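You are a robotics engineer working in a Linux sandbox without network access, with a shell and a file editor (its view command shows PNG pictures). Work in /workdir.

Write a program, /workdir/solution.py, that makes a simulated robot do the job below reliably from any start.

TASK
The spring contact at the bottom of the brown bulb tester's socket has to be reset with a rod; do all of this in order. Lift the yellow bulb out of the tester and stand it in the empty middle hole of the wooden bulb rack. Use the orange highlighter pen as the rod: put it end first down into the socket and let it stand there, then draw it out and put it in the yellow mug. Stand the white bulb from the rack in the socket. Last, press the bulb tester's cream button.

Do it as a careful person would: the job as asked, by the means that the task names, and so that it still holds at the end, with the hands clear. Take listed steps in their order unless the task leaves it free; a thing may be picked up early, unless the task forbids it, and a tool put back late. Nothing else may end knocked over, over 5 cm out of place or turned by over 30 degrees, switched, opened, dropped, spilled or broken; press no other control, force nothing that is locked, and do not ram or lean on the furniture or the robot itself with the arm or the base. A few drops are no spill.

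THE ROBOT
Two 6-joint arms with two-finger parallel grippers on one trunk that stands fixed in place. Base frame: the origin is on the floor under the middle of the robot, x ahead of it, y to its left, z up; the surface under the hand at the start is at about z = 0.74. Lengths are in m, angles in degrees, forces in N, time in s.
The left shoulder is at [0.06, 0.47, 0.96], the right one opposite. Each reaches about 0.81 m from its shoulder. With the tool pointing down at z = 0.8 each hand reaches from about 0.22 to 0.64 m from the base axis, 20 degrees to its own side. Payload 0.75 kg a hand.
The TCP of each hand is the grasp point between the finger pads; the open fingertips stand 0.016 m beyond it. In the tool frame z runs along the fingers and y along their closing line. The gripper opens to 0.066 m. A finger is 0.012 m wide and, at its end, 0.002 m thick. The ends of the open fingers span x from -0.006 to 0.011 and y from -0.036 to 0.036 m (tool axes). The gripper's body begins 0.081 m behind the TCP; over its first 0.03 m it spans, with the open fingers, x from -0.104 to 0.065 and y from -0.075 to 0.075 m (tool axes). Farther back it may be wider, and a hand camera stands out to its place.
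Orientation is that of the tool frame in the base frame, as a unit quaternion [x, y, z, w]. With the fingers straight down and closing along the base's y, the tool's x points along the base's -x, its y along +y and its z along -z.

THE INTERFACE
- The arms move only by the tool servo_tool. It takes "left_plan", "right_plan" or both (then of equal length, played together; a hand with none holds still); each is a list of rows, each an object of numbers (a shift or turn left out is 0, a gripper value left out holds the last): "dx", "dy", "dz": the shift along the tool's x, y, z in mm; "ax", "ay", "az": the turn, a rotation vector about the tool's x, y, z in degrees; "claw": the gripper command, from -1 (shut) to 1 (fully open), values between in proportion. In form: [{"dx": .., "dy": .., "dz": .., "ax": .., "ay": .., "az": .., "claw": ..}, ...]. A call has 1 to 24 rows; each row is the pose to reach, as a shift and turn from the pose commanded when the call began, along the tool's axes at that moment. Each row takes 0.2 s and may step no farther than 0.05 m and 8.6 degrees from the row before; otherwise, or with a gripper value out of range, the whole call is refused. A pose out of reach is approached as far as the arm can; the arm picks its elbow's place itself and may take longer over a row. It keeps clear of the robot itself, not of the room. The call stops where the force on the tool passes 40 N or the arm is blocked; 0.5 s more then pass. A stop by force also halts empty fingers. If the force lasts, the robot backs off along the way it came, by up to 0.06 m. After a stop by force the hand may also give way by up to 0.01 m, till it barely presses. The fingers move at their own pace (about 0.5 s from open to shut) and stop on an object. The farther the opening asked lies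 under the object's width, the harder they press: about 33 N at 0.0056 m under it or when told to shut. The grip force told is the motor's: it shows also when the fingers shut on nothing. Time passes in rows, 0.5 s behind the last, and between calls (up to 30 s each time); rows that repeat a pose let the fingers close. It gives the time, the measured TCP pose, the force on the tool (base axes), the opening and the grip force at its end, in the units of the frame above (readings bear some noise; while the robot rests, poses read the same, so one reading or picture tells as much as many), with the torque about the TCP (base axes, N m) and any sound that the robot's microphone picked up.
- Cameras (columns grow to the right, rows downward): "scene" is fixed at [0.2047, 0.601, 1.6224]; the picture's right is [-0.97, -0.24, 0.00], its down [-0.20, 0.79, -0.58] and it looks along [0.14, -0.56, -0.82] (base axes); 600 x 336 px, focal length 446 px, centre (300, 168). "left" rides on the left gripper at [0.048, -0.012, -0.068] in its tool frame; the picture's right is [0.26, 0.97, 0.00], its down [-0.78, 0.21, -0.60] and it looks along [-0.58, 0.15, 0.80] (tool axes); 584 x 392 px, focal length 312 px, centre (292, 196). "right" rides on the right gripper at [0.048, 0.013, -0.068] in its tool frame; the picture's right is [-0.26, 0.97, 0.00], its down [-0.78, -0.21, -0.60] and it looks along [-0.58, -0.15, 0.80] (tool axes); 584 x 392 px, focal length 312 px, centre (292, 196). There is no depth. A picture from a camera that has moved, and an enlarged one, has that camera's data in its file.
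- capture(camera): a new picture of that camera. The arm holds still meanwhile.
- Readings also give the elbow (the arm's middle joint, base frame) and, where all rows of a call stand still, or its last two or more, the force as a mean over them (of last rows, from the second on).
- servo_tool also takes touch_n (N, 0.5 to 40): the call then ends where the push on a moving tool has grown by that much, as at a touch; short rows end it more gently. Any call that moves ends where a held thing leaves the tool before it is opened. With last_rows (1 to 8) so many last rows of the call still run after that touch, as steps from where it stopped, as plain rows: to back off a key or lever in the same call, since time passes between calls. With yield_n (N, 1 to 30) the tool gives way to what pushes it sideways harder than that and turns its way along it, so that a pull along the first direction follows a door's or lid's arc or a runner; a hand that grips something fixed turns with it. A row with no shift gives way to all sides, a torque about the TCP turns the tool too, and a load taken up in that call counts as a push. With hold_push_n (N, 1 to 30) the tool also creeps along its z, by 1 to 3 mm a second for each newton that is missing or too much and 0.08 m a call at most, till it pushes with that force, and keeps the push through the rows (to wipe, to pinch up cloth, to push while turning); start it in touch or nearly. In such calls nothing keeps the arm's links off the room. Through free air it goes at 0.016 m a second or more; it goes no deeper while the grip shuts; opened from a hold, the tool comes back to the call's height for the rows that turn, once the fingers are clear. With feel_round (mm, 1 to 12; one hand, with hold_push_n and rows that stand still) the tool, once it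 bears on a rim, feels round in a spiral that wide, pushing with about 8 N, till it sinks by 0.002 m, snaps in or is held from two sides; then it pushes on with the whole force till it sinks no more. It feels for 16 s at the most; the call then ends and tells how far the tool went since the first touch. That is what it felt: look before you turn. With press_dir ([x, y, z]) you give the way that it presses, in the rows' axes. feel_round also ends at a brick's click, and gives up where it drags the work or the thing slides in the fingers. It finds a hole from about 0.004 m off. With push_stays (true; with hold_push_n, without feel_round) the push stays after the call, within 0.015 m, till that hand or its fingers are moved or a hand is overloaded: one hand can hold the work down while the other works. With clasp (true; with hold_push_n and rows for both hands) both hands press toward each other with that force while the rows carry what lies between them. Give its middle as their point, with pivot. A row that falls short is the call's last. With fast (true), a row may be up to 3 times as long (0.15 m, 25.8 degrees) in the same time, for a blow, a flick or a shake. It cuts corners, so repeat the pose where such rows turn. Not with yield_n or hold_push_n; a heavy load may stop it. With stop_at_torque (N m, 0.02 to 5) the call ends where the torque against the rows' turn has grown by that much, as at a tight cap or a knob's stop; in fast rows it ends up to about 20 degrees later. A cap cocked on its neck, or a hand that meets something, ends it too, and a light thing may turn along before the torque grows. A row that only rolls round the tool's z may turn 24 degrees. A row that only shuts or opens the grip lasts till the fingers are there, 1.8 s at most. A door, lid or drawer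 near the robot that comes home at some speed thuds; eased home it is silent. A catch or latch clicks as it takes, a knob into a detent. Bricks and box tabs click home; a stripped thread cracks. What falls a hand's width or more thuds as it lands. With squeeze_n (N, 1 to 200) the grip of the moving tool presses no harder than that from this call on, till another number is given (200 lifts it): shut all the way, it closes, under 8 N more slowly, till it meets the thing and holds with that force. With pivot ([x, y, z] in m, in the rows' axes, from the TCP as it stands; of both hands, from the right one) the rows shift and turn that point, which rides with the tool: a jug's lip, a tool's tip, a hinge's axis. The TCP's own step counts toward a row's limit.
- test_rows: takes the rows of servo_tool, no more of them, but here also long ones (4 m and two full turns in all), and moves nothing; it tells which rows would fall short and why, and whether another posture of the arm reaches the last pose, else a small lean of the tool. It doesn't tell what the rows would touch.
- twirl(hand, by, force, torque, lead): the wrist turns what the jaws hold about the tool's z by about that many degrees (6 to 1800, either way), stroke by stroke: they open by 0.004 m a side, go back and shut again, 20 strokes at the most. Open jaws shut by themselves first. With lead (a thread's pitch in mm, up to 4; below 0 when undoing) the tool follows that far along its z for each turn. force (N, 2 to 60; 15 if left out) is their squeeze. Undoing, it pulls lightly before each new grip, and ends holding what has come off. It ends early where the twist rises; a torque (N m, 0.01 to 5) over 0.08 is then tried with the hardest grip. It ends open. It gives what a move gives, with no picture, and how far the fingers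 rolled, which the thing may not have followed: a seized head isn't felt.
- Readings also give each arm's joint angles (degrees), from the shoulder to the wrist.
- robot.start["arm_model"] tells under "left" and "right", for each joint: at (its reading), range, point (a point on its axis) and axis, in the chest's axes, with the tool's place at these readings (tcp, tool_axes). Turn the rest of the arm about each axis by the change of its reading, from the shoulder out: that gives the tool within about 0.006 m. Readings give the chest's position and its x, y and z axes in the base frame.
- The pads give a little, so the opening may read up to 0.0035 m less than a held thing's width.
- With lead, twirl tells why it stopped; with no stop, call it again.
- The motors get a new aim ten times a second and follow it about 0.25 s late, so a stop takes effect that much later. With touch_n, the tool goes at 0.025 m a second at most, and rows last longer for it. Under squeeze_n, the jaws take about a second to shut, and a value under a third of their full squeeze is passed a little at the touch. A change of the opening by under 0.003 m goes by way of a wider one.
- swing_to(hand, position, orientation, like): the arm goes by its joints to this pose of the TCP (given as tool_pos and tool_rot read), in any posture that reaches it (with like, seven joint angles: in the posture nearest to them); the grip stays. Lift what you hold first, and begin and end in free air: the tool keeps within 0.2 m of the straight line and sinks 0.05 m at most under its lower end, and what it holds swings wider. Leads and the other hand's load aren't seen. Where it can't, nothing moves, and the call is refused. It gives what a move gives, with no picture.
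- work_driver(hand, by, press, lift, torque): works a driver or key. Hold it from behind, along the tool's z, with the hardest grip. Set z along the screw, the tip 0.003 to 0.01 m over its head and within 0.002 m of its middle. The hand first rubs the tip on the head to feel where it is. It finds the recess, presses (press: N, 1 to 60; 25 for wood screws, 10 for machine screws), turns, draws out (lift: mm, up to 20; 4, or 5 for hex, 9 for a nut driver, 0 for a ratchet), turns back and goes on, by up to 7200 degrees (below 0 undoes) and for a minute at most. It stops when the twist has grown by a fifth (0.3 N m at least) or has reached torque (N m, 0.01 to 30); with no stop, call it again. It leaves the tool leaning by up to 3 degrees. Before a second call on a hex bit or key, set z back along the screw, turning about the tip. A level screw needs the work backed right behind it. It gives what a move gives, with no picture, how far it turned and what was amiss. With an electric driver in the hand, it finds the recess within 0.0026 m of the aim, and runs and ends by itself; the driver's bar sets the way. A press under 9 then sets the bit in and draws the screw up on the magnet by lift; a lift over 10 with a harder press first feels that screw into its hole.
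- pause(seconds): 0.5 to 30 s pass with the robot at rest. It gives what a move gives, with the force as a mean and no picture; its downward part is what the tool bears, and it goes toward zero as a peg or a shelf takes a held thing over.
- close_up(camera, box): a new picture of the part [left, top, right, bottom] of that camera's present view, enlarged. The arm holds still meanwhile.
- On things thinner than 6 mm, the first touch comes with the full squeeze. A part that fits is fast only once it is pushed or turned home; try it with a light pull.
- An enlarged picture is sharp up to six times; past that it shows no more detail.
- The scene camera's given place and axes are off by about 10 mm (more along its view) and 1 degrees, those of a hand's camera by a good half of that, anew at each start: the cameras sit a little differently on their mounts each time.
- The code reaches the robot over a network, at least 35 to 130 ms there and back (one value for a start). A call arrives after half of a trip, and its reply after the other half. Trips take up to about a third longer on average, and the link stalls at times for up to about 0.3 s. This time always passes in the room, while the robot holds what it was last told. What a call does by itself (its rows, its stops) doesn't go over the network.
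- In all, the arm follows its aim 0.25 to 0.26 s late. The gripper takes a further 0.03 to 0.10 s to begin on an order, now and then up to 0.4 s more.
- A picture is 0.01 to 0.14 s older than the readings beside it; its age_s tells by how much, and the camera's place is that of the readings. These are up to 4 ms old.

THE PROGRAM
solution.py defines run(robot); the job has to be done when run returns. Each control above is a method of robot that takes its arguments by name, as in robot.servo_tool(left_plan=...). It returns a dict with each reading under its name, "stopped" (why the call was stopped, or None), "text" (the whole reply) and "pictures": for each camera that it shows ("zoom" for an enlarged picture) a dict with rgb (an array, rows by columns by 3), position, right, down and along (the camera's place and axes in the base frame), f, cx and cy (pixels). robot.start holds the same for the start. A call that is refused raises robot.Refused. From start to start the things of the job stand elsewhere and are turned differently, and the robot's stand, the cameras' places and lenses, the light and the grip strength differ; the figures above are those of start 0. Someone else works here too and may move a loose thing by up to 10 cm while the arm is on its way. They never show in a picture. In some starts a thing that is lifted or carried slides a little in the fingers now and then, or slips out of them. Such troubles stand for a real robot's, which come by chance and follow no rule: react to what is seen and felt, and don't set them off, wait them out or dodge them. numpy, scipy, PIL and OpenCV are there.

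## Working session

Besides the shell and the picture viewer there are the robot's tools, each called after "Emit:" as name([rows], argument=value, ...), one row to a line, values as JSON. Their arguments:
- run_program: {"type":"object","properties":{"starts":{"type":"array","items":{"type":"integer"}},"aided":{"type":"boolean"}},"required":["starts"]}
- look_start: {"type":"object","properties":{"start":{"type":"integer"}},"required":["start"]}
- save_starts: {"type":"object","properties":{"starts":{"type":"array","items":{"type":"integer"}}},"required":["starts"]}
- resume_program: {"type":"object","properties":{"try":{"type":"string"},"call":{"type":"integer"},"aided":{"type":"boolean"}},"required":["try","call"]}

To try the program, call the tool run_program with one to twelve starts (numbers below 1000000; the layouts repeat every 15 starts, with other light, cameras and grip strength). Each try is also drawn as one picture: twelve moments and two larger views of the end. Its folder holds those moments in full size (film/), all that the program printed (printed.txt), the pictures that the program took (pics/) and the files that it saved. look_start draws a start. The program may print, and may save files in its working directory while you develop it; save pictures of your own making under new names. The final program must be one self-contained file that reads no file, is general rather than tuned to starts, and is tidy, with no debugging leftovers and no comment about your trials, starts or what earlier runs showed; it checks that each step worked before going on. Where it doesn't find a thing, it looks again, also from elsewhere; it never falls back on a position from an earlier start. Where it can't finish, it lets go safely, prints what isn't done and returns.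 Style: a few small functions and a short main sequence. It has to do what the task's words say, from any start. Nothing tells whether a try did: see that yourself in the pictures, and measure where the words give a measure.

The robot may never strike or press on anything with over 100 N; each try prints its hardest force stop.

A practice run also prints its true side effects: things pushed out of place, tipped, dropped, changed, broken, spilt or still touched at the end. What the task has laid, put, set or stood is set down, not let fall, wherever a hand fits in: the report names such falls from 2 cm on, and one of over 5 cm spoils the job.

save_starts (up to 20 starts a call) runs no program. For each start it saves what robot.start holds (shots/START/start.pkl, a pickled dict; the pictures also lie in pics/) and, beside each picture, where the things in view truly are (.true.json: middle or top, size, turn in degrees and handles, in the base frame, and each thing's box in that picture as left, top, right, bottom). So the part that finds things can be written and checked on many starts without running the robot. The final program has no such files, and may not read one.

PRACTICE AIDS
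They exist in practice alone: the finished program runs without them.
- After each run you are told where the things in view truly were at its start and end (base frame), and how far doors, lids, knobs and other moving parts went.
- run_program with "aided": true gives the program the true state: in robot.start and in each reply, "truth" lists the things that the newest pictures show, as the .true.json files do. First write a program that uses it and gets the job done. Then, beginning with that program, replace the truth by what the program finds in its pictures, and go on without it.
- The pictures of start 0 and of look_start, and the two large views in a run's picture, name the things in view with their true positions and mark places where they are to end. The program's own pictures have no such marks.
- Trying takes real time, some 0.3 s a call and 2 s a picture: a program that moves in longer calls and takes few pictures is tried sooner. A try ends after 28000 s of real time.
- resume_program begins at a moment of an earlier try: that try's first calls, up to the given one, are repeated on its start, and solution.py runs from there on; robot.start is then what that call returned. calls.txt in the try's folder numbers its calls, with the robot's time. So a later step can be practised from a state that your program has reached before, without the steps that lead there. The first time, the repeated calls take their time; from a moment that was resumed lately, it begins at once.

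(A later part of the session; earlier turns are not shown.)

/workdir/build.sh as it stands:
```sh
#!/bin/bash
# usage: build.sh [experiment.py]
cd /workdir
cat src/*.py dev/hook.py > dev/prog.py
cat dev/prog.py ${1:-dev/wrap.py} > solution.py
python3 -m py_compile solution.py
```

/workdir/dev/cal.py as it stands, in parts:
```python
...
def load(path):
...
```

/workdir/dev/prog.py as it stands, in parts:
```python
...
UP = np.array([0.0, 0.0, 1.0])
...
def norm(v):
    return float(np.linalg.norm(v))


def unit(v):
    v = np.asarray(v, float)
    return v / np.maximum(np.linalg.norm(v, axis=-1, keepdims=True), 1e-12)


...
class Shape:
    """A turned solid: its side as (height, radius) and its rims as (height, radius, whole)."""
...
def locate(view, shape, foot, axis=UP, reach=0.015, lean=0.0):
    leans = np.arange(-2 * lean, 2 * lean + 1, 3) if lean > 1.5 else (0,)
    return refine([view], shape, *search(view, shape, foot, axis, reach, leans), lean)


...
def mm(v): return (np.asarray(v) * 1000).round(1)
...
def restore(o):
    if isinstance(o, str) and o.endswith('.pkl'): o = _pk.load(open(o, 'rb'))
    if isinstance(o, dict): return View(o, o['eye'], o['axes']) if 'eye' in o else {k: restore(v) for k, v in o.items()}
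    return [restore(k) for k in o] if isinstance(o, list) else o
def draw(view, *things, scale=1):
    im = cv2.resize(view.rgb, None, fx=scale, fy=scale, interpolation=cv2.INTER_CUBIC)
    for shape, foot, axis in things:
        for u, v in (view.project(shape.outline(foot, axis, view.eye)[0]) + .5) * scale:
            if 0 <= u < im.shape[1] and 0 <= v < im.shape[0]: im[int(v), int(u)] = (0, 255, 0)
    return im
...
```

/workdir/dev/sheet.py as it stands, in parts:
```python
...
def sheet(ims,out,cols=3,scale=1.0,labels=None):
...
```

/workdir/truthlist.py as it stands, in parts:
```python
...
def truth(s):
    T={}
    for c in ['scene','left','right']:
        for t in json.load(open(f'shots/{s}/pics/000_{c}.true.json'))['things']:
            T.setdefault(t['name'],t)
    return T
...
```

View /workdir/start0/pics/000_scene.png

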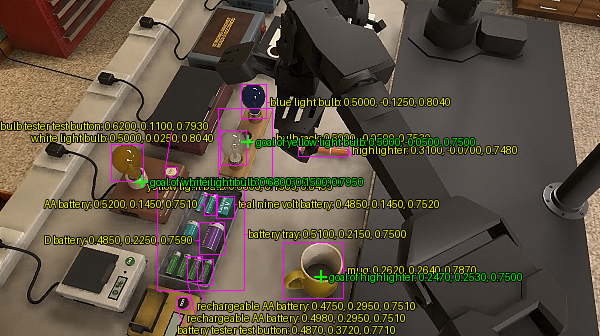

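```bash
cd /workdir && ls runs/006_start5 runs/006_start5/kept runs/006_start5/pics | head -120; cat dev/sheet.py; cat truthlist.py; cat dev/t10.py; cat runs/006_start5/log.txt
```

```text
runs/006_start5:
calls.txt
film
film.png
kept
log.txt
pics
printed.txt
shown
solution.py

runs/006_start5/kept:
049_survey.pkl
052_before.pkl
055_before.pkl
058_grasp.pkl
061_grasp.pkl
064_grasp.pkl
067_grasp.pkl
070_grasp.pkl
073_grasp.pkl
076_open.pkl
081_lifted.pkl
084_lifted.pkl
086_near.pkl
089_low.pkl
091_near.pkl
096_cup.pkl
099_cup.pkl
101_cupnear.pkl

runs/006_start5/pics:
000_left.json
000_left.png
000_right.json
000_right.png
000_scene.json
000_scene.png
004_right.json
004_right.png
008_right.json
008_right.png
012_right.json
012_right.png
016_right.json
016_right.png
019_right.json
019_right.png
023_right.json
023_right.png
026_right.json
026_right.png
030_right.json
030_right.png
034_left.json
034_left.png
037_left.json
037_left.png
041_left.json
041_left.png
045_left.json
045_left.png
048_left.json
048_left.png
052_left.json
052_left.png
055_left.json
055_left.png
059_left.json
059_left.png
063_zoom.json
063_zoom.png
067_zoom.json
067_zoom.png
071_left.json
071_left.png
074_left.json
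074_left.png
078_left.json
078_left.png
081_left.json
081_left.png
084_left.json
084_left.png
088_left.json
088_left.png
091_zoom.json
091_zoom.png
097_zoom.json
097_zoom.png
101_zoom.json
101_zoom.png
103_zoom.json
103_zoom.png
106_zoom.json
106_zoom.png
109_zoom.json
109_zoom.png
111_left.json
111_left.png
114_zoom.json
114_zoom.png
118_zoom.json
118_zoom.png
120_zoom.json
120_zoom.png
import sys,glob
from PIL import Image, ImageDraw
def sheet(ims,out,cols=3,scale=1.0,labels=None):
    ims=[Image.open(i) if isinstance(i,str) else Image.fromarray(i) for i in ims]
    w=int(max(i.size[0] for i in ims)*scale);h=int(max(i.size[1] for i in ims)*scale)
    W=Image.new('RGB',(cols*w,((len(ims)+cols-1)//cols)*h))
    for k,im in enumerate(ims):
        im=im.resize((int(im.size[0]*scale),int(im.size[1]*scale)),Image.LANCZOS).convert('RGB')
        if labels: ImageDraw.Draw(im).text((4,4),str(labels[k]),fill=(0,255,0))
        W.paste(im,((k%cols)*w,(k//cols)*h))
    W.save(out)
if __name__=='__main__':
    fs=sys.argv[3:]
    sheet(fs,'/workdir/view/a.png',int(sys.argv[1]),float(sys.argv[2]),[f.split('/')[-1] for f in fs])
import json,glob,pickle,sys
import numpy as np
def truth(s):
    T={}
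    for c in ['scene','left','right']:
        for t in json.load(open(f'shots/{s}/pics/000_{c}.true.json'))['things']:
            T.setdefault(t['name'],t)
    return T
if __name__=='__main__':
  for s in range(20):
    if s==7: continue
    T=truth(s)
    d=pickle.load(open(f'shots/{s}/start.pkl','rb'))
    print('==',s,'L',d['left_tool_pos'],'R',d['right_tool_pos'],'cam',d['pictures']['scene']['position'],d['pictures']['scene']['along'],d['pictures']['scene']['f'],d['pictures']['left']['f'],d['chest position'])
    for n,t in T.items():
        if 'batter' in n: continue
        print('   ',n,t.get('centre',t.get('top')),t.get('size'),t.get('yaw'),t.get('foot_top_z'),t.get('handles',''))
import sys,glob,pickle; sys.path.insert(0,'/workdir/dev')
from prog import *
from sheet import sheet
from scipy.optimize import least_squares
from scipy.spatial import cKDTree
K=sorted(glob.glob('/workdir/runs/006_start5/kept/*'))
def get(n): return [restore(k) for k in K if k.endswith('_'+n+'.pkl')]
def fitshape(make,p0,obs,name,its=5):
    p=np.array(p0,float); st=[locate(v,make(p),f,reach=.012,lean=l)[:2] for v,f,l in obs]
    for it in range(its):
        sh=make(p); E=[]
        for k,(v,f,l) in enumerate(obs):
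            s=unit(f-v.eye); f0=v.meet(v.project(st[k][0]),f@s,s)
            f1,a1,fit=refine([v],sh,f0,st[k][1],max(l,.7),shift=0.001); st[k]=f1,a1
            px,n=v.trace(*sh.outline(f1,a1,v.eye)); o,c=v.nearest_edges(px,n,6 if it<2 else 3); E.append(((px+o[:,None]*n)[c>.4],fit))
        def res(x):
            s=make(x[:len(p)],.0002); out=[]
            for k,((v,f,l),(f1,a1),(e,_)) in enumerate(zip(obs,st,E)):
                f2=f1+x[len(p)+3*k:][:3]/1000
                px,n=v.trace(*s.outline(f2,a1,v.eye)); i=cKDTree(px).query(e)[1]; out+=[((e-px[i])*n[i]).sum(1),[(f2-f)@unit(f-v.eye)*300]*10]
            return np.concatenate(out+[(x[:len(p)]-p0)*.3])
        x=least_squares(res,np.r_[p,np.zeros(3*len(obs))],loss='soft_l1',f_scale=.7,diff_step=None,max_nfev=8).x; p=x[:len(p)]
    print(name,p.round(2),np.round([e[1] for e in E],2)); print([mm(s[0]-o[1]).tolist() for s,o in zip(st,obs)])
    return [draw(v,(make(p),*s)) for (v,f,l),s in zip(obs,st)]
S=np.array([.68,.2,.795]);C=np.array([.5,0,.766])
old=[]
for s in (2,9):
    D=pickle.load(open(f'/workdir/dev/cal{s}.pkl','rb')); Cc,X=D[(1,1,1)]
    old+=[(d['name'],View(d['zoom'][0],Cc[i],X[i])) for i,d in enumerate(D['data']) if d['zoom']]
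m=lambda l:[tuple(np.array(x[:2])/1000)+tuple(x[2:]) for x in l]
def bulb(p,sp=.001): return Shape(m([(26,p[0]),(p[1],p[2]),(p[3],p[4]),(p[5],p[6]),(p[7],p[8]),(p[9],p[10]),(108,0)]),spacing=sp)
S0=S-[0,.05,0]
obs=[(x[0],S,0) for x in get('before')+get('grasp')[:4]]+[(v,S0,0) for n,v in old if n in('R75','R45')]+[(v,np.array([.5,-.125,.75]),0) for n,v in old if n=='R0']
ims=fitshape(bulb,[12.7,41,14,64,26,79,29.5,94,25.5,104.5,14],obs,'bulb'); out=[ims[0],ims[5]]
def sock(p,sp=.001): return Shape(m([(-p[0],p[1]),(-p[2],p[1]),(0,p[3])]),m([(0,p[3],360),(-p[2],p[1],180),(-p[0],p[1],170),(-p[4],-p[5],170)]),spacing=sp)
obs=[(x[0],S+.024*UP,0) for x in get('lifted')[1:]+get('near')+get('low')]
ims=fitshape(sock,[29,20.8,2.5,17.8,2.5,14.5],obs,'socket'); out+=ims[:2]
def cup(p,sp=.001): return Shape(m([(-p[0],p[1]),(0,p[1])]),m([(0,p[1],360),(0,p[2],360),(-p[0],p[1],170)]),spacing=sp)
obs=[(x[0],C,0) for x in get('cup')+get('cupnear')]+[(v,C-[0,.05,0],0) for n,v in old if n in('R0','R55')]
ims=fitshape(cup,[16,18,14.5],obs,'cup'); out+=[ims[0],ims[2]]
sheet(out,'/workdir/view/a.png',3,1)
[49] calibration 685 0.3834 [-0.671  -0.0846  1.0861  0.3586] [-0.2637 -0.0442 -0.1729  1.2636 -2.8231 -3.4213] [-0.7538 -0.1722 -0.1643  2.8133 -2.1962  2.7558] [  6.2369  -0.1556 -14.3147] [-4.2946 -4.2452  5.7915]
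[58] back 0.1 miss [ 0.9  0.6 -1.1] bulb [3.  2.9 6.5] 0.2715
[61] back 0.06 miss [0.5 1.6 1.6] bulb [ 5.4  0.1 11.1] 0.2977
[64] back 0.04 miss [-2.   2.  -1.5] bulb [ 4.3 -0.4 10.5] 0.2621
[67] back 0.02 miss [-0.5 -1.  -0.8] bulb [4.  2.6 4.2] 0.2637
[70] back 0 miss [-1.4 -0.8 -0.6] bulb [1.1 5.5 2.2] 0.1609
[73] back 0 miss [-1.1  0.4 -1.2] bulb [ 4.1 -1.1 10.5] 0.1996
[77] width 0.0582 15.8 {'name': 'yellow light bulb', 'centre': [0.68, 0.199, 0.849], 'size': [0.06, 0.06, 0.108], 'yaw': -90.0, 'tilt': 0, 'foot_top_z': [0.795, 0.903]}
[78] miss [-0.2  0.3 30.4] 0.058
[91] {'name': 'yellow light bulb', 'centre': [0.681, 0.199, 0.886], 'size': [0.06, 0.06, 0.108], 'yaw': -89.0, 'tilt': 3, 'foot_top_z': [0.831, 0.942]} [0.6834 0.2007 0.9122]
```

```bash
cd /workdir && python3 dev/sheet.py 4 0.7 runs/006_start5/pics/0{04,08,12,16,19,23,26,30}_right.png runs/006_start5/pics/0{34,37,41,45,48,52,55,59}_left.png; cat runs/006_start5/printed.txt; cat shots/0/pics/000_scene.true.json | head -c 3000
```

```text
{"time_s": 0.0, "things": [{"name": "yellow light bulb", "centre": [0.68, 0.15, 0.849], "size": [0.06, 0.06, 0.108], "yaw": -90.0, "tilt": 0, "foot_top_z": [0.795, 0.903], "box": [111, 144, 143, 181]}, {"name": "bulb rack middle cup", "top": [0.5, -0.05, 0.75], "size": [0.028, 0.028], "yaw": -90.0}, {"name": "highlighter", "centre": [0.31, -0.07, 0.748], "size": [0.122, 0.017, 0.017], "yaw": -174.0, "tilt": 0, "foot_top_z": [0.74, 0.757], "box": [298, 145, 348, 156]}, {"name": "bulb tester socket", "top": [0.68, 0.15, 0.795], "size": [0.028, 0.028], "yaw": -90.0}, {"name": "mug", "centre": [0.262, 0.264, 0.787], "size": [0.116, 0.078, 0.095], "yaw": 36.0, "tilt": 0, "foot_top_z": [0.74, 0.835], "handles": [[0.305, 0.295, 0.795]], "box": [283, 242, 343, 298]}, {"name":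 "white light bulb", "centre": [0.5, 0.025, 0.804], "size": [0.06, 0.06, 0.108], "yaw": -90.0, "tilt": 0, "foot_top_z": [0.75, 0.858], "box": [220, 130, 246, 165]}, {"name": "bulb tester test button", "centre": [0.62, 0.11, 0.793], "handles": [[0.62, 0.11, 0.796]], "moves": "slides", "axis": [0.0, 0.0, -1.0], "now": -0.0, "shut_open": [0.0, 0.003], "box": [165, 167, 177, 177]}, {"name": "blue light bulb", "centre": [0.5, -0.125, 0.804], "size": [0.06, 0.06, 0.108], "yaw": -90.0, "tilt": 0, "foot_top_z": [0.75, 0.858], "box": [241, 84, 266, 118]}, {"name": "bulb rack", "centre": [0.5, -0.05, 0.753], "size": [0.22, 0.07, 0.026], "yaw": -90.0, "tilt": 0, "foot_top_z": [0.74, 0.766], "box": [218, 108, 272, 180]}, {"name": "D battery", "centre": [0.485, 0.225, 0.759], "size": [0.061, 0.031, 0.031], "yaw": -90.0, "tilt": 0, "foot_top_z": [0.744, 0.775], "box": [199, 222, 224, 254]}, {"name": "teal nine volt battery", "centre": [0.485, 0.145, 0.752], "size": [0.045, 0.026, 0.017], "yaw": -90.0, "tilt": 0, "foot_top_z": [0.744, 0.761], "box": [216, 196, 234, 218]}, {"name": "rechargeable AA battery", "centre": [0.475, 0.295, 0.751], "size": [0.05, 0.013, 0.013], "yaw": -90.0, "tilt": 0, "foot_top_z": [0.744, 0.757], "box": [197, 259, 213, 284]}, {"name": "rechargeable AA battery", "centre": [0.498, 0.295, 0.751], "size": [0.05, 0.013, 0.013], "yaw": -90.0, "tilt": 0, "foot_top_z": [0.744, 0.757], "box": [187, 256, 202, 281]}, {"name": "battery tray", "centre": [0.51, 0.215, 0.75], "size": [0.23, 0.11, 0.02], "yaw": -90.0, "tilt": 0, "foot_top_z": [0.74, 0.76], "box": [157, 182, 244, 290]}, {"name": "AA battery", "centre": [0.52, 0.145, 0.751], "size": [0.05, 0.013, 0.013], "yaw": -90.0, "tilt": 0, "foot_top_z": [0.744, 0.757], "box": [204, 194, 217, 215]}, {"name": "battery tester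 test button", "centre": [0.487, 0.372, 0.771], "handles": [[0.487, 0.372, 0.774]], "moves": "slides", "axis": [0.0, 0.0, -1.0], "now": -0.0, "shut_open": [0.0, 0.003], "box": [177, 297, 189, 309]}]}
```

View /workdir/view/a.png

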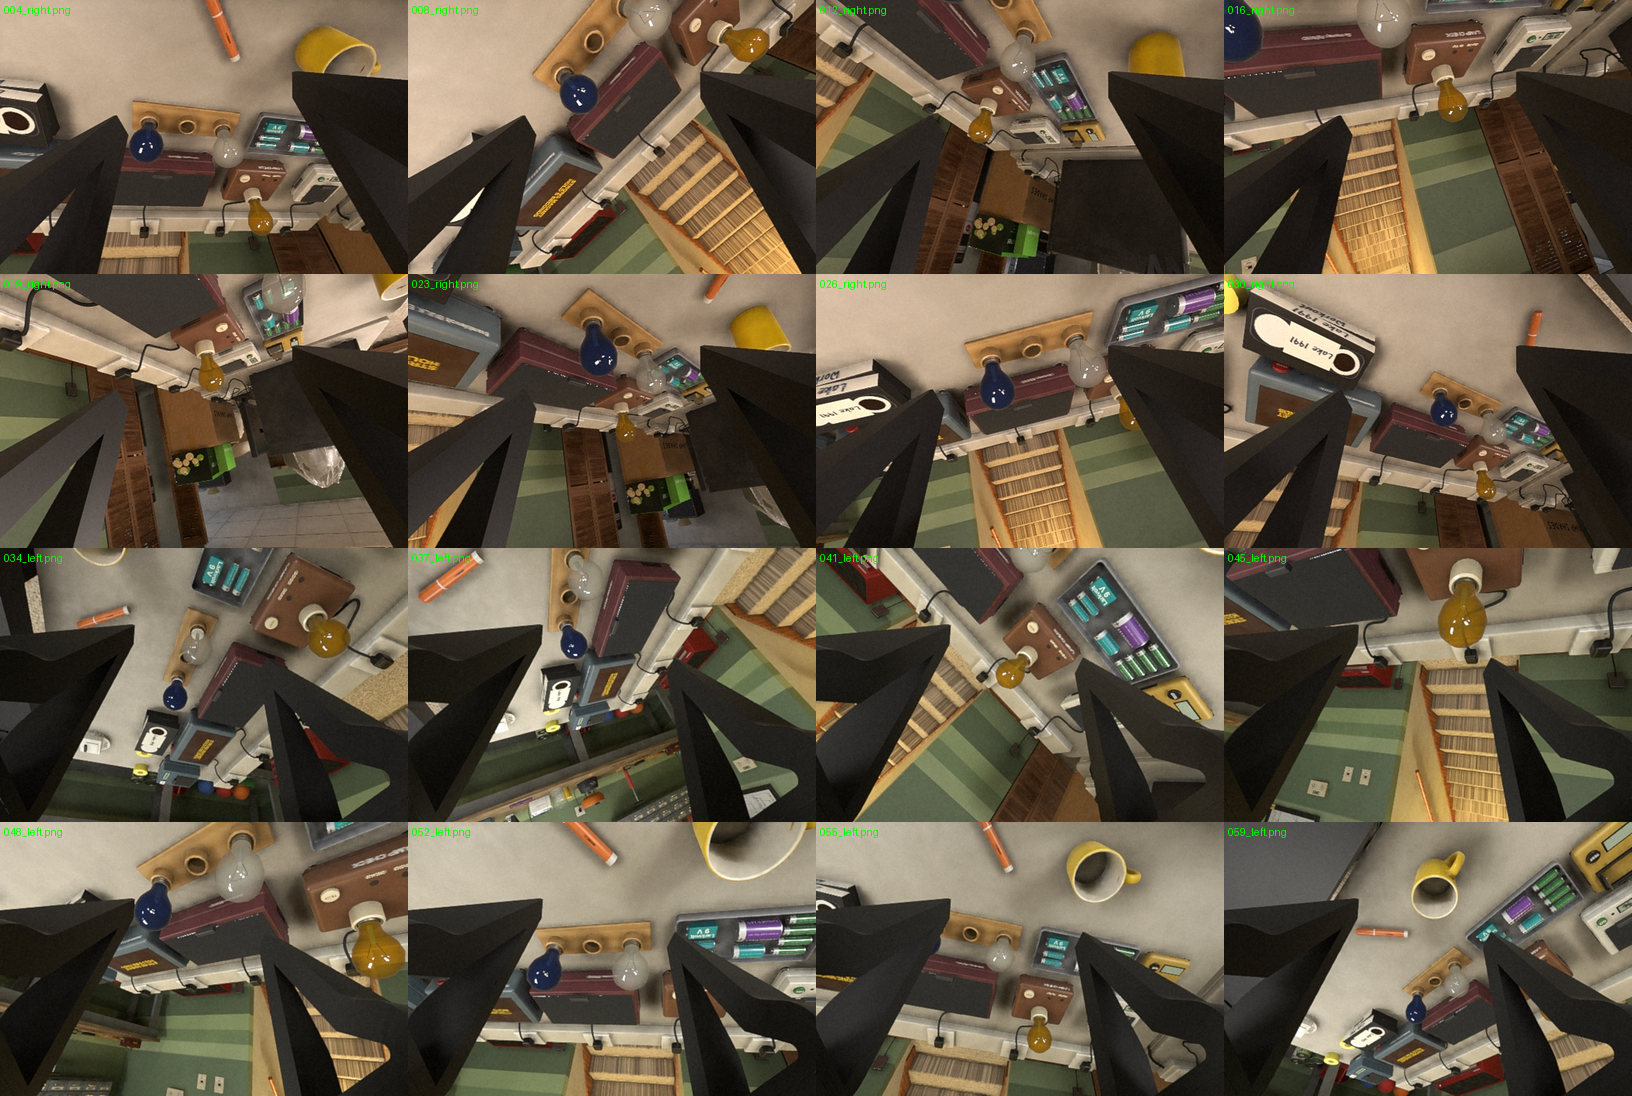

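```bash
cd /workdir && cat > dev/t11.py <<'EOF'
import sys,glob; sys.path.insert(0,'/workdir/dev')
from prog import *
from sheet import sheet
K=sorted(glob.glob('/workdir/runs/006_start5/kept/*'))
def get(n): return [restore(k) for k in K if k.endswith('_'+n+'.pkl')]
m=lambda l:[tuple(np.array(x[:2])/1000)+tuple(x[2:]) for x in l]
B=Shape(m([(26,12.6),(41.6,14.9),(63.5,26.6),(78,29.8),(93,25.8),(104,15),(108,0)]))
out=[]
for v,S in get('grasp'):
    f0=S+[.003,.001,.006]; s=unit(f0+.078*UP-v.eye)
    R=[locate(v,B,f0+d*s,reach=.012,lean=1) for d in np.arange(-.02,.031,.003)]
    f,a,fit=max(R,key=lambda r:r[2]); print(mm(f-S),a,fit,norm(f+.078*UP-v.eye),np.round([r[2] for r in R],2))
    out.append(draw(v,(B,f,a)))
sheet(out,'/workdir/view/a.png',3,1)
EOF
python3 dev/t11.py
```

```text
[12.3 -3.  -1.7] [ 0.0013 -0.0029  1.    ] 0.605231956044415 0.19949905171177854 [0.31 0.32 0.32 0.35 0.35 0.35 0.42 0.6  0.6  0.6  0.6  0.59 0.6  0.6  0.61 0.6  0.44]
[10.1 -1.9  1. ] [ 0.0069 -0.0063  1.    ] 0.5735254925328317 0.1620310296251462 [0.28 0.29 0.3  0.3  0.33 0.33 0.32 0.57 0.57 0.57 0.57 0.56 0.56 0.56 0.43 0.42 0.41]
[10.2 -2.   0.5] [ 0.0041 -0.0039  1.    ] 0.5698392585183067 0.1441427573491575 [0.23 0.28 0.32 0.32 0.33 0.25 0.3  0.34 0.56 0.57 0.57 0.56 0.57 0.43 0.43 0.42 0.24]
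[ 9.9 -2.   1.5] [ 0.0058 -0.0031  1.    ] 0.5861990188704819 0.12368581364496539 [0.14 0.18 0.22 0.24 0.25 0.31 0.35 0.28 0.58 0.59 0.58 0.58 0.58 0.36 0.36 0.33 0.28]
[10.3 -2.2  0.6] [-0.0031 -0.0011  1.    ] 0.5044413512418698 0.10763482994178121 [0.1  0.19 0.19 0.22 0.24 0.2  0.17 0.24 0.27 0.5  0.5  0.48 0.42 0.39 0.32 0.31 0.29]
[10.  -2.5  0.9] [-0.0009  0.0002  1.    ] 0.4996629618315455 0.10720566454021979 [0.09 0.17 0.2  0.19 0.19 0.21 0.18 0.26 0.33 0.5  0.5  0.46 0.41 0.31 0.31 0.28 0.29]
```

View /workdir/view/a.png

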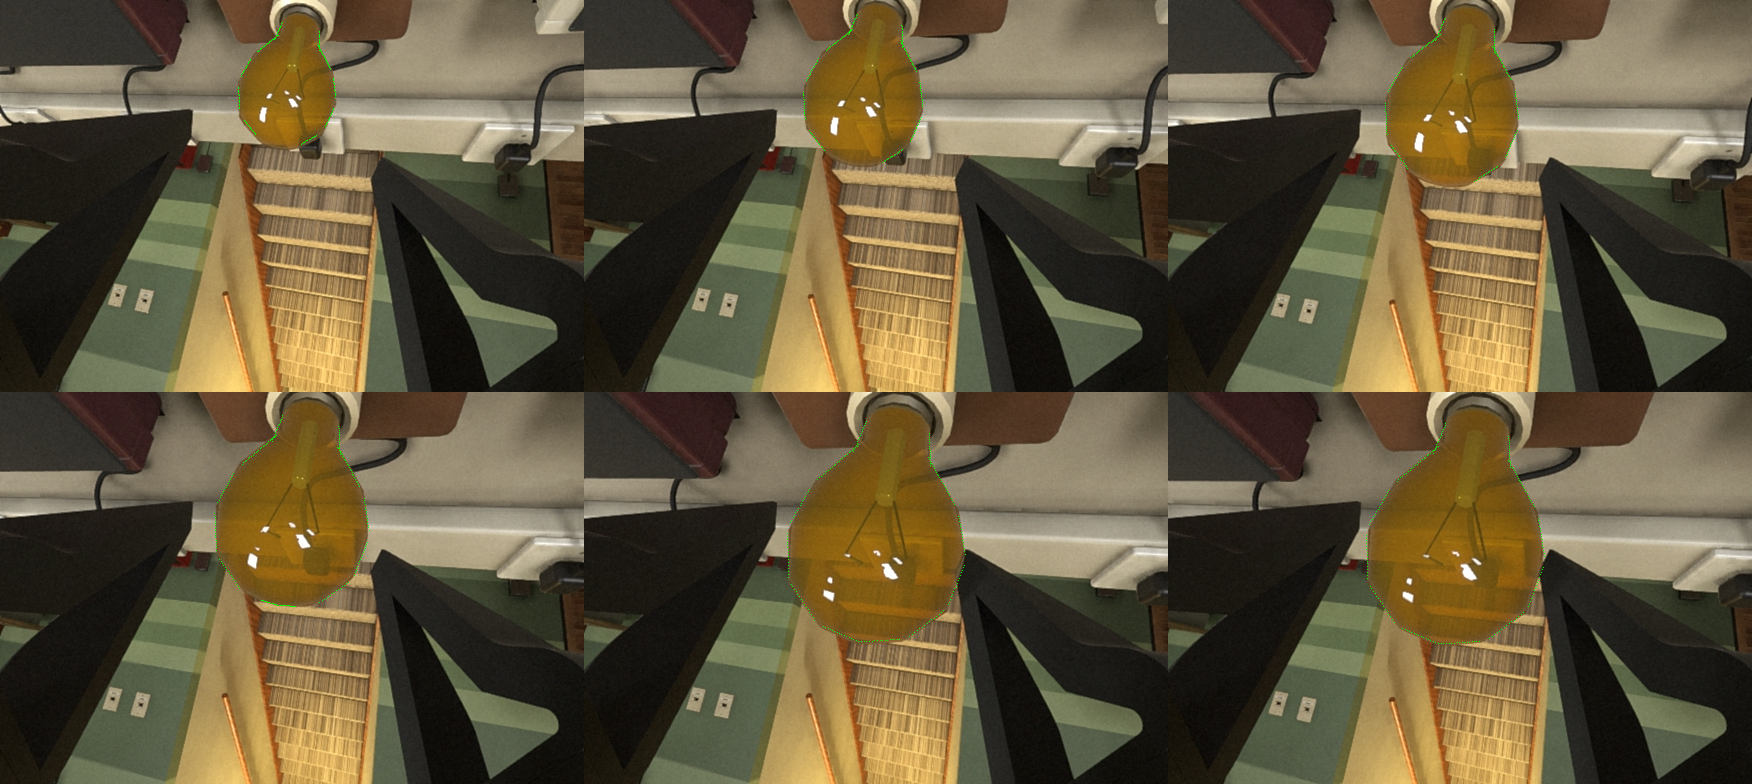

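```bash
cd /workdir && python3 - <<'EOF'
import pickle,numpy as np
from truthlist import truth
for s in (0,5):
    d=pickle.load(open(f'shots/{s}/start.pkl','rb'))
    for side in ('left','right')[:2 if s==0 else 1]:
        print(side, d['arm_model'][side])
for s in range(20):
    if s==7: continue
    T=truth(s); d=pickle.load(open(f'shots/{s}/start.pkl','rb'))
    g=lambda n:(T[n]['centre'][:2],T[n]['yaw']) if n in T else None
    print(s,g('highlighter'),g('mug'),g('yellow light bulb'),g('bulb rack'),d['left_tool_pos'],d['right_tool_pos'],d['chest position'])
EOF
```

```text
left {'at': [49.35, 2.26, 0.01, 75.59, 0.02, 102.77, 49.23], 'range': [[-175.0, 175.0], [-104.0, 70.0], [0.0, 0.0], [2.0, 178.0], [-175.0, 175.0], [-105.0, 126.0], [-175.0, 175.0]], 'point': [[0.06, 0.47, -0.0481], [0.06, 0.47, 0.0], [0.06, 0.47, 0.0], [0.1065, 0.4159, 0.2974], [0.2338, 0.2676, 0.3395], [0.2975, 0.1934, 0.3606], [0.2968, 0.1942, 0.2559]], 'axis': [[0.0, 0.0, -1.0], [0.7587, 0.6515, 0.0], [0.0, 0.0, 0.0], [0.7587, 0.6515, 0.0], [-0.6368, 0.7417, -0.2106], [0.7587, 0.6514, -0.0003], [0.0073, -0.008, 0.9999]], 'slides': [False, False, False, False, False, False, False], 'tcp': [0.2961, 0.195, 0.1609], 'tool_axes': [[-1.0, 0.0014, 0.0065], [0.0014, 1.0, 0.008], [-0.0065, 0.008, -0.9999]]}
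right {'at': [60.96, 20.31, 0.0, 64.67, 0.02, 95.82, 60.9], 'range': [[-175.0, 175.0], [-104.0, 70.0], [0.0, 0.0], [2.0, 178.0], [-175.0, 175.0], [-105.0, 126.0], [-175.0, 175.0]], 'point': [[0.06, -0.47, -0.048], [0.06, -0.47, 0.0], [0.06, -0.47, 0.0], [0.1376, -0.3302, 0.2607], [0.2343, -0.156, 0.2782], [0.2827, -0.0689, 0.287], [0.282, -0.0701, 0.1822]], 'axis': [[0.0, 0.0, 1.0], [-0.8743, 0.4854, 0.0], [0.0, 0.0, 0.0], [-0.8743, 0.4854, 0.0], [0.4835, 0.8709, 0.0875], [-0.8743, 0.4854, 0.0004], [-0.0071, -0.012, -0.9999]], 'slides': [False, False, False, False, False, False, False], 'tcp': [0.2814, -0.0713, 0.0872], 'tool_axes': [[-1.0, -0.0004, 0.0063], [-0.0004, 0.9999, -0.012], [-0.0063, -0.012, -0.9999]]}
left {'at': [37.41, -5.26, 0.0, 83.3, -0.06, 102.53, 37.27], 'range': [[-175.0, 175.0], [-104.0, 70.0], [0.0, 0.0], [2.0, 178.0], [-175.0, 175.0], [-105.0, 126.0], [-175.0, 175.0]], 'point': [[0.06, 0.47, -0.0481], [0.06, 0.47, 0.0], [0.06, 0.47, 0.0], [0.0853, 0.4507, 0.3042], [0.2407, 0.3318, 0.3456], [0.3184, 0.2724, 0.3663], [0.3176, 0.2731, 0.2616]], 'axis': [[0.0, 0.0, -1.0], [0.6076, 0.7943, 0.0], [0.0, 0.0, 0.0], [0.6076, 0.7943, 0.0], [-0.777, 0.5944, -0.2071], [0.6074, 0.7944, 0.001], [0.0074, -0.0069, 0.9999]], 'slides': [False, False, False, False, False, False, False], 'tcp': [0.317, 0.2737, 0.1666], 'tool_axes': [[-1.0, 0.0015, 0.0066], [0.0015, 1.0, 0.0069], [-0.0066, 0.0069, -1.0]]}
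0 ([0.31, -0.07], -174.0) ([0.262, 0.264], 36.0) ([0.68, 0.15], -90.0) ([0.5, -0.05], -90.0) [0.2963, 0.1951, 1.121] [0.2814, -0.0714, 1.0473] [-0.0001, 0.0001, 0.96]
1 ([0.299, -0.061], 165.0) ([0.284, 0.157], 98.0) ([0.68, 0.15], -90.0) None [0.3716, 0.1919, 1.0209] [0.3306, -0.1271, 1.0207] [0.0001, 0.0, 0.96]
2 ([0.332, 0.061], 155.0) ([0.298, 0.221], -56.0) ([0.68, 0.15], -90.0) None [0.3475, 0.2328, 1.0861] [0.276, -0.0893, 1.0675] [-0.0001, 0.0, 0.9601]
3 ([0.323, -0.084], -179.0) ([0.23, 0.282], 108.0) ([0.68, 0.15], -90.0) None [0.3867, 0.227, 1.021] [0.3443, -0.0798, 1.0198] [-0.0001, -0.0, 0.9601]
4 ([0.32, 0.016], -4.0) ([0.354, 0.229], -158.0) ([0.68, 0.15], -90.0) ([0.5, -0.05], -90.0) [0.3015, 0.1852, 1.1305] [0.3449, -0.0797, 1.0195] [-0.0, 0.0, 0.9599]
5 ([0.306, 0.024], -142.0) ([0.312, 0.22], 95.0) ([0.68, 0.2], -90.0) ([0.5, 0.0], -90.0) [0.3169, 0.2737, 1.1266] [0.2893, -0.0249, 1.0671] [0.0001, -0.0001, 0.96]
6 ([0.324, 0.099], -31.0) ([0.268, 0.239], -129.0) ([0.68, 0.2], -90.0) ([0.5, 0.0], -90.0) [0.408, 0.327, 1.0555] [0.3519, -0.0417, 1.0194] [-0.0001, 0.0, 0.9601]
8 ([0.227, 0.054], -72.0) ([0.336, 0.215], 40.0) ([0.68, 0.15], -90.0) ([0.5, -0.05], -90.0) [0.2874, 0.2082, 1.1294] [0.3381, -0.1054, 1.0197] [-0.0001, -0.0001, 0.96]
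9 ([0.284, 0.067], -180.0) ([0.331, 0.19], 92.0) ([0.68, 0.15], -90.0) None [0.3554, 0.2215, 1.0722] [0.2756, -0.0898, 1.0913] [-0.0, 0.0002, 0.9602]
10 ([0.37, -0.09], 167.0) ([0.282, 0.224], -169.0) ([0.68, 0.15], -90.0) ([0.5, -0.05], -90.0) [0.3152, 0.1615, 1.0644] [0.3395, -0.1019, 1.02] [0.0, 0.0001, 0.96]
11 ([0.265, 0.001], -148.0) ([0.246, 0.29], -34.0) ([0.68, 0.15], -90.0) ([0.5, -0.05], -90.0) [0.3071, 0.1766, 1.0804] [0.3471, -0.071, 1.0195] [0.0001, -0.0, 0.9602]
12 ([0.255, 0.049], 153.0) ([0.368, 0.242], 69.0) ([0.68, 0.15], -90.0) None [0.4059, 0.2411, 1.021] [0.2828, -0.0626, 1.0672] [0.0, -0.0001, 0.96]
13 ([0.387, 0.032], 106.0) ([0.257, 0.198], 149.0) ([0.68, 0.15], -90.0) None [0.3473, 0.2334, 1.0428] [0.2737, -0.096, 1.0879] [-0.0001, 0.0002, 0.96]
14 ([0.314, -0.023], 135.0) ([0.271, 0.176], -86.0) ([0.68, 0.15], -90.0) ([0.5, -0.05], -90.0) [0.3107, 0.1705, 1.0884] [0.3461, -0.0743, 1.0202] [0.0, 0.0001, 0.9602]
15 ([0.31, -0.07], -174.0) ([0.261, 0.264], 36.0) ([0.68, 0.15], -90.0) ([0.5, -0.05], -90.0) [0.2892, 0.2055, 1.1493] [0.3351, -0.1142, 1.0203] [0.0, -0.0, 0.96]
16 ([0.299, -0.061], 165.0) ([0.284, 0.157], 98.0) ([0.68, 0.15], -90.0) None [0.3397, 0.245, 1.0445] [0.2852, -0.0523, 1.0544] [0.0001, 0.0, 0.9599]
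17 ([0.332, 0.061], 155.0) ([0.298, 0.221], -56.0) ([0.68, 0.15], -90.0) ([0.5, -0.05], -90.0) [0.304, 0.1816, 1.093] [0.3515, -0.0423, 1.0187] [-0.0001, 0.0002, 0.9599]
18 ([0.323, -0.084], -179.0) ([0.23, 0.282], 108.0) ([0.68, 0.15], -90.0) ([0.5, -0.05], -90.0) [0.2983, 0.1924, 1.1165] [0.3357, -0.1112, 1.0442] [-0.0001, -0.0001, 0.96]
19 ([0.32, 0.016], -4.0) ([0.354, 0.229], -158.0) ([0.68, 0.15], -90.0) ([0.5, -0.05], -90.0) [0.3363, 0.2485, 1.1112] [0.35, -0.0532, 1.0188] [-0.0, 0.0001, 0.96]
```

```bash
cd /workdir && cat > dev/t12.py <<'EOF'
import sys,glob,json,pickle; sys.path.insert(0,'/workdir/dev')
import numpy as np,cv2
from sheet import sheet
rows={}
for s in range(20):
    if s==7: continue
    d=pickle.load(open(f'shots/{s}/start.pkl','rb'))
    for c in ('left','right'):
        rgb=np.asarray(d['pictures'][c]['rgb'])
        for t in json.load(open(f'shots/{s}/pics/000_{c}.true.json'))['things']:
            if t['name'] in ('highlighter','mug','yellow light bulb','blue light bulb','white light bulb','bulb tester test button') and 'box' in t:
                l,tp,r,b=t['box']; h=max(r-l,b-tp)*.6+4; cx,cy=(l+r)/2,(tp+b)/2
                im=cv2.resize(cv2.getRectSubPix(rgb,(int(2*h),int(2*h)),(cx,cy)),(90,90),interpolation=cv2.INTER_CUBIC)
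                rows.setdefault(t['name'],{})[s]=im
ims=[]
for n,r in rows.items():
    ims+=[r.get(s,np.zeros((90,90,3),np.uint8)) for s in range(20) if s!=7]
sheet(ims,'view/a.png',19,1)
EOF
python3 dev/t12.py
```

```text
(no output)
```

View /workdir/view/a.png

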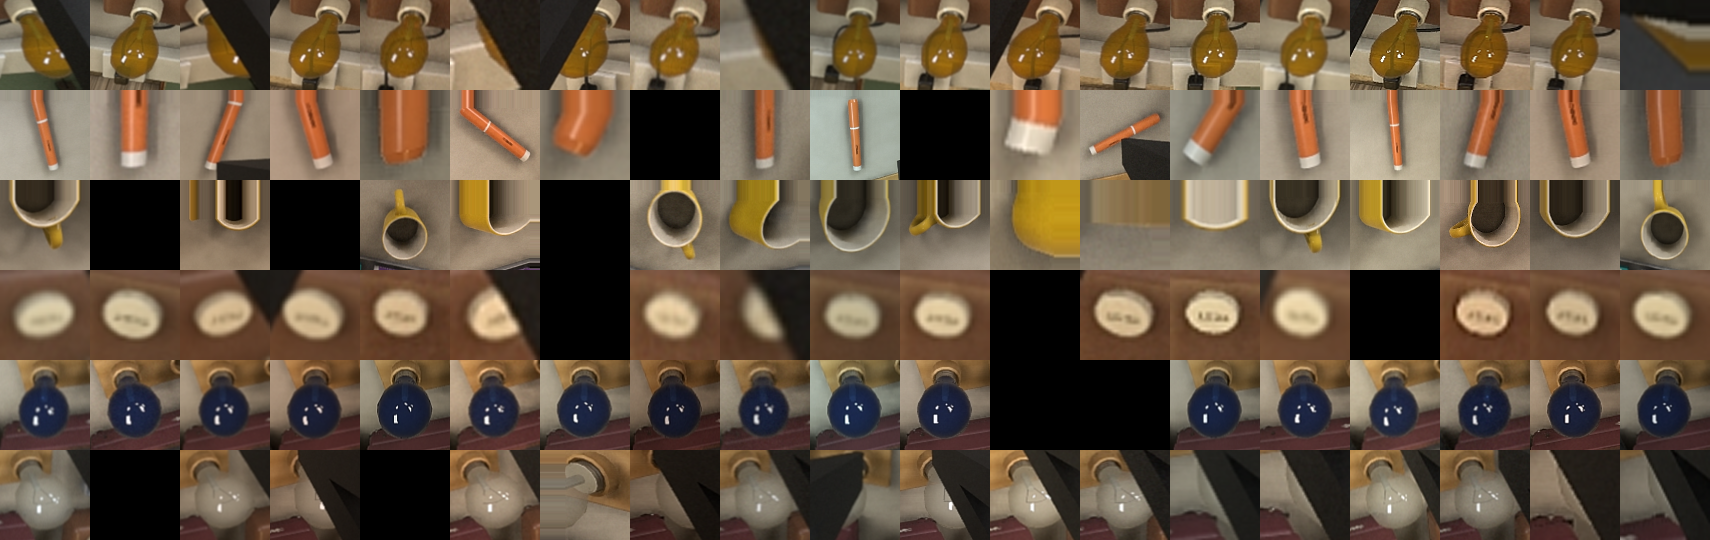

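```bash
cd /workdir && ls runs/006_start5/film; python3 dev/sheet.py 3 1 runs/006_start5/pics/091_zoom.png runs/006_start5/pics/101_zoom.png runs/006_start5/pics/118_zoom.png $(ls runs/006_start5/film/*.png | sed -n '7p;9p') shots/2/pics/000_scene.png
```

```text
00_0s.png
01_14s.png
02_25s.png
03_32s.png
04_46s.png
05_57s.png
06_70s.png
07_80s.png
08_91s.png
09_98s.png
10_109s.png
11_118s.png
```

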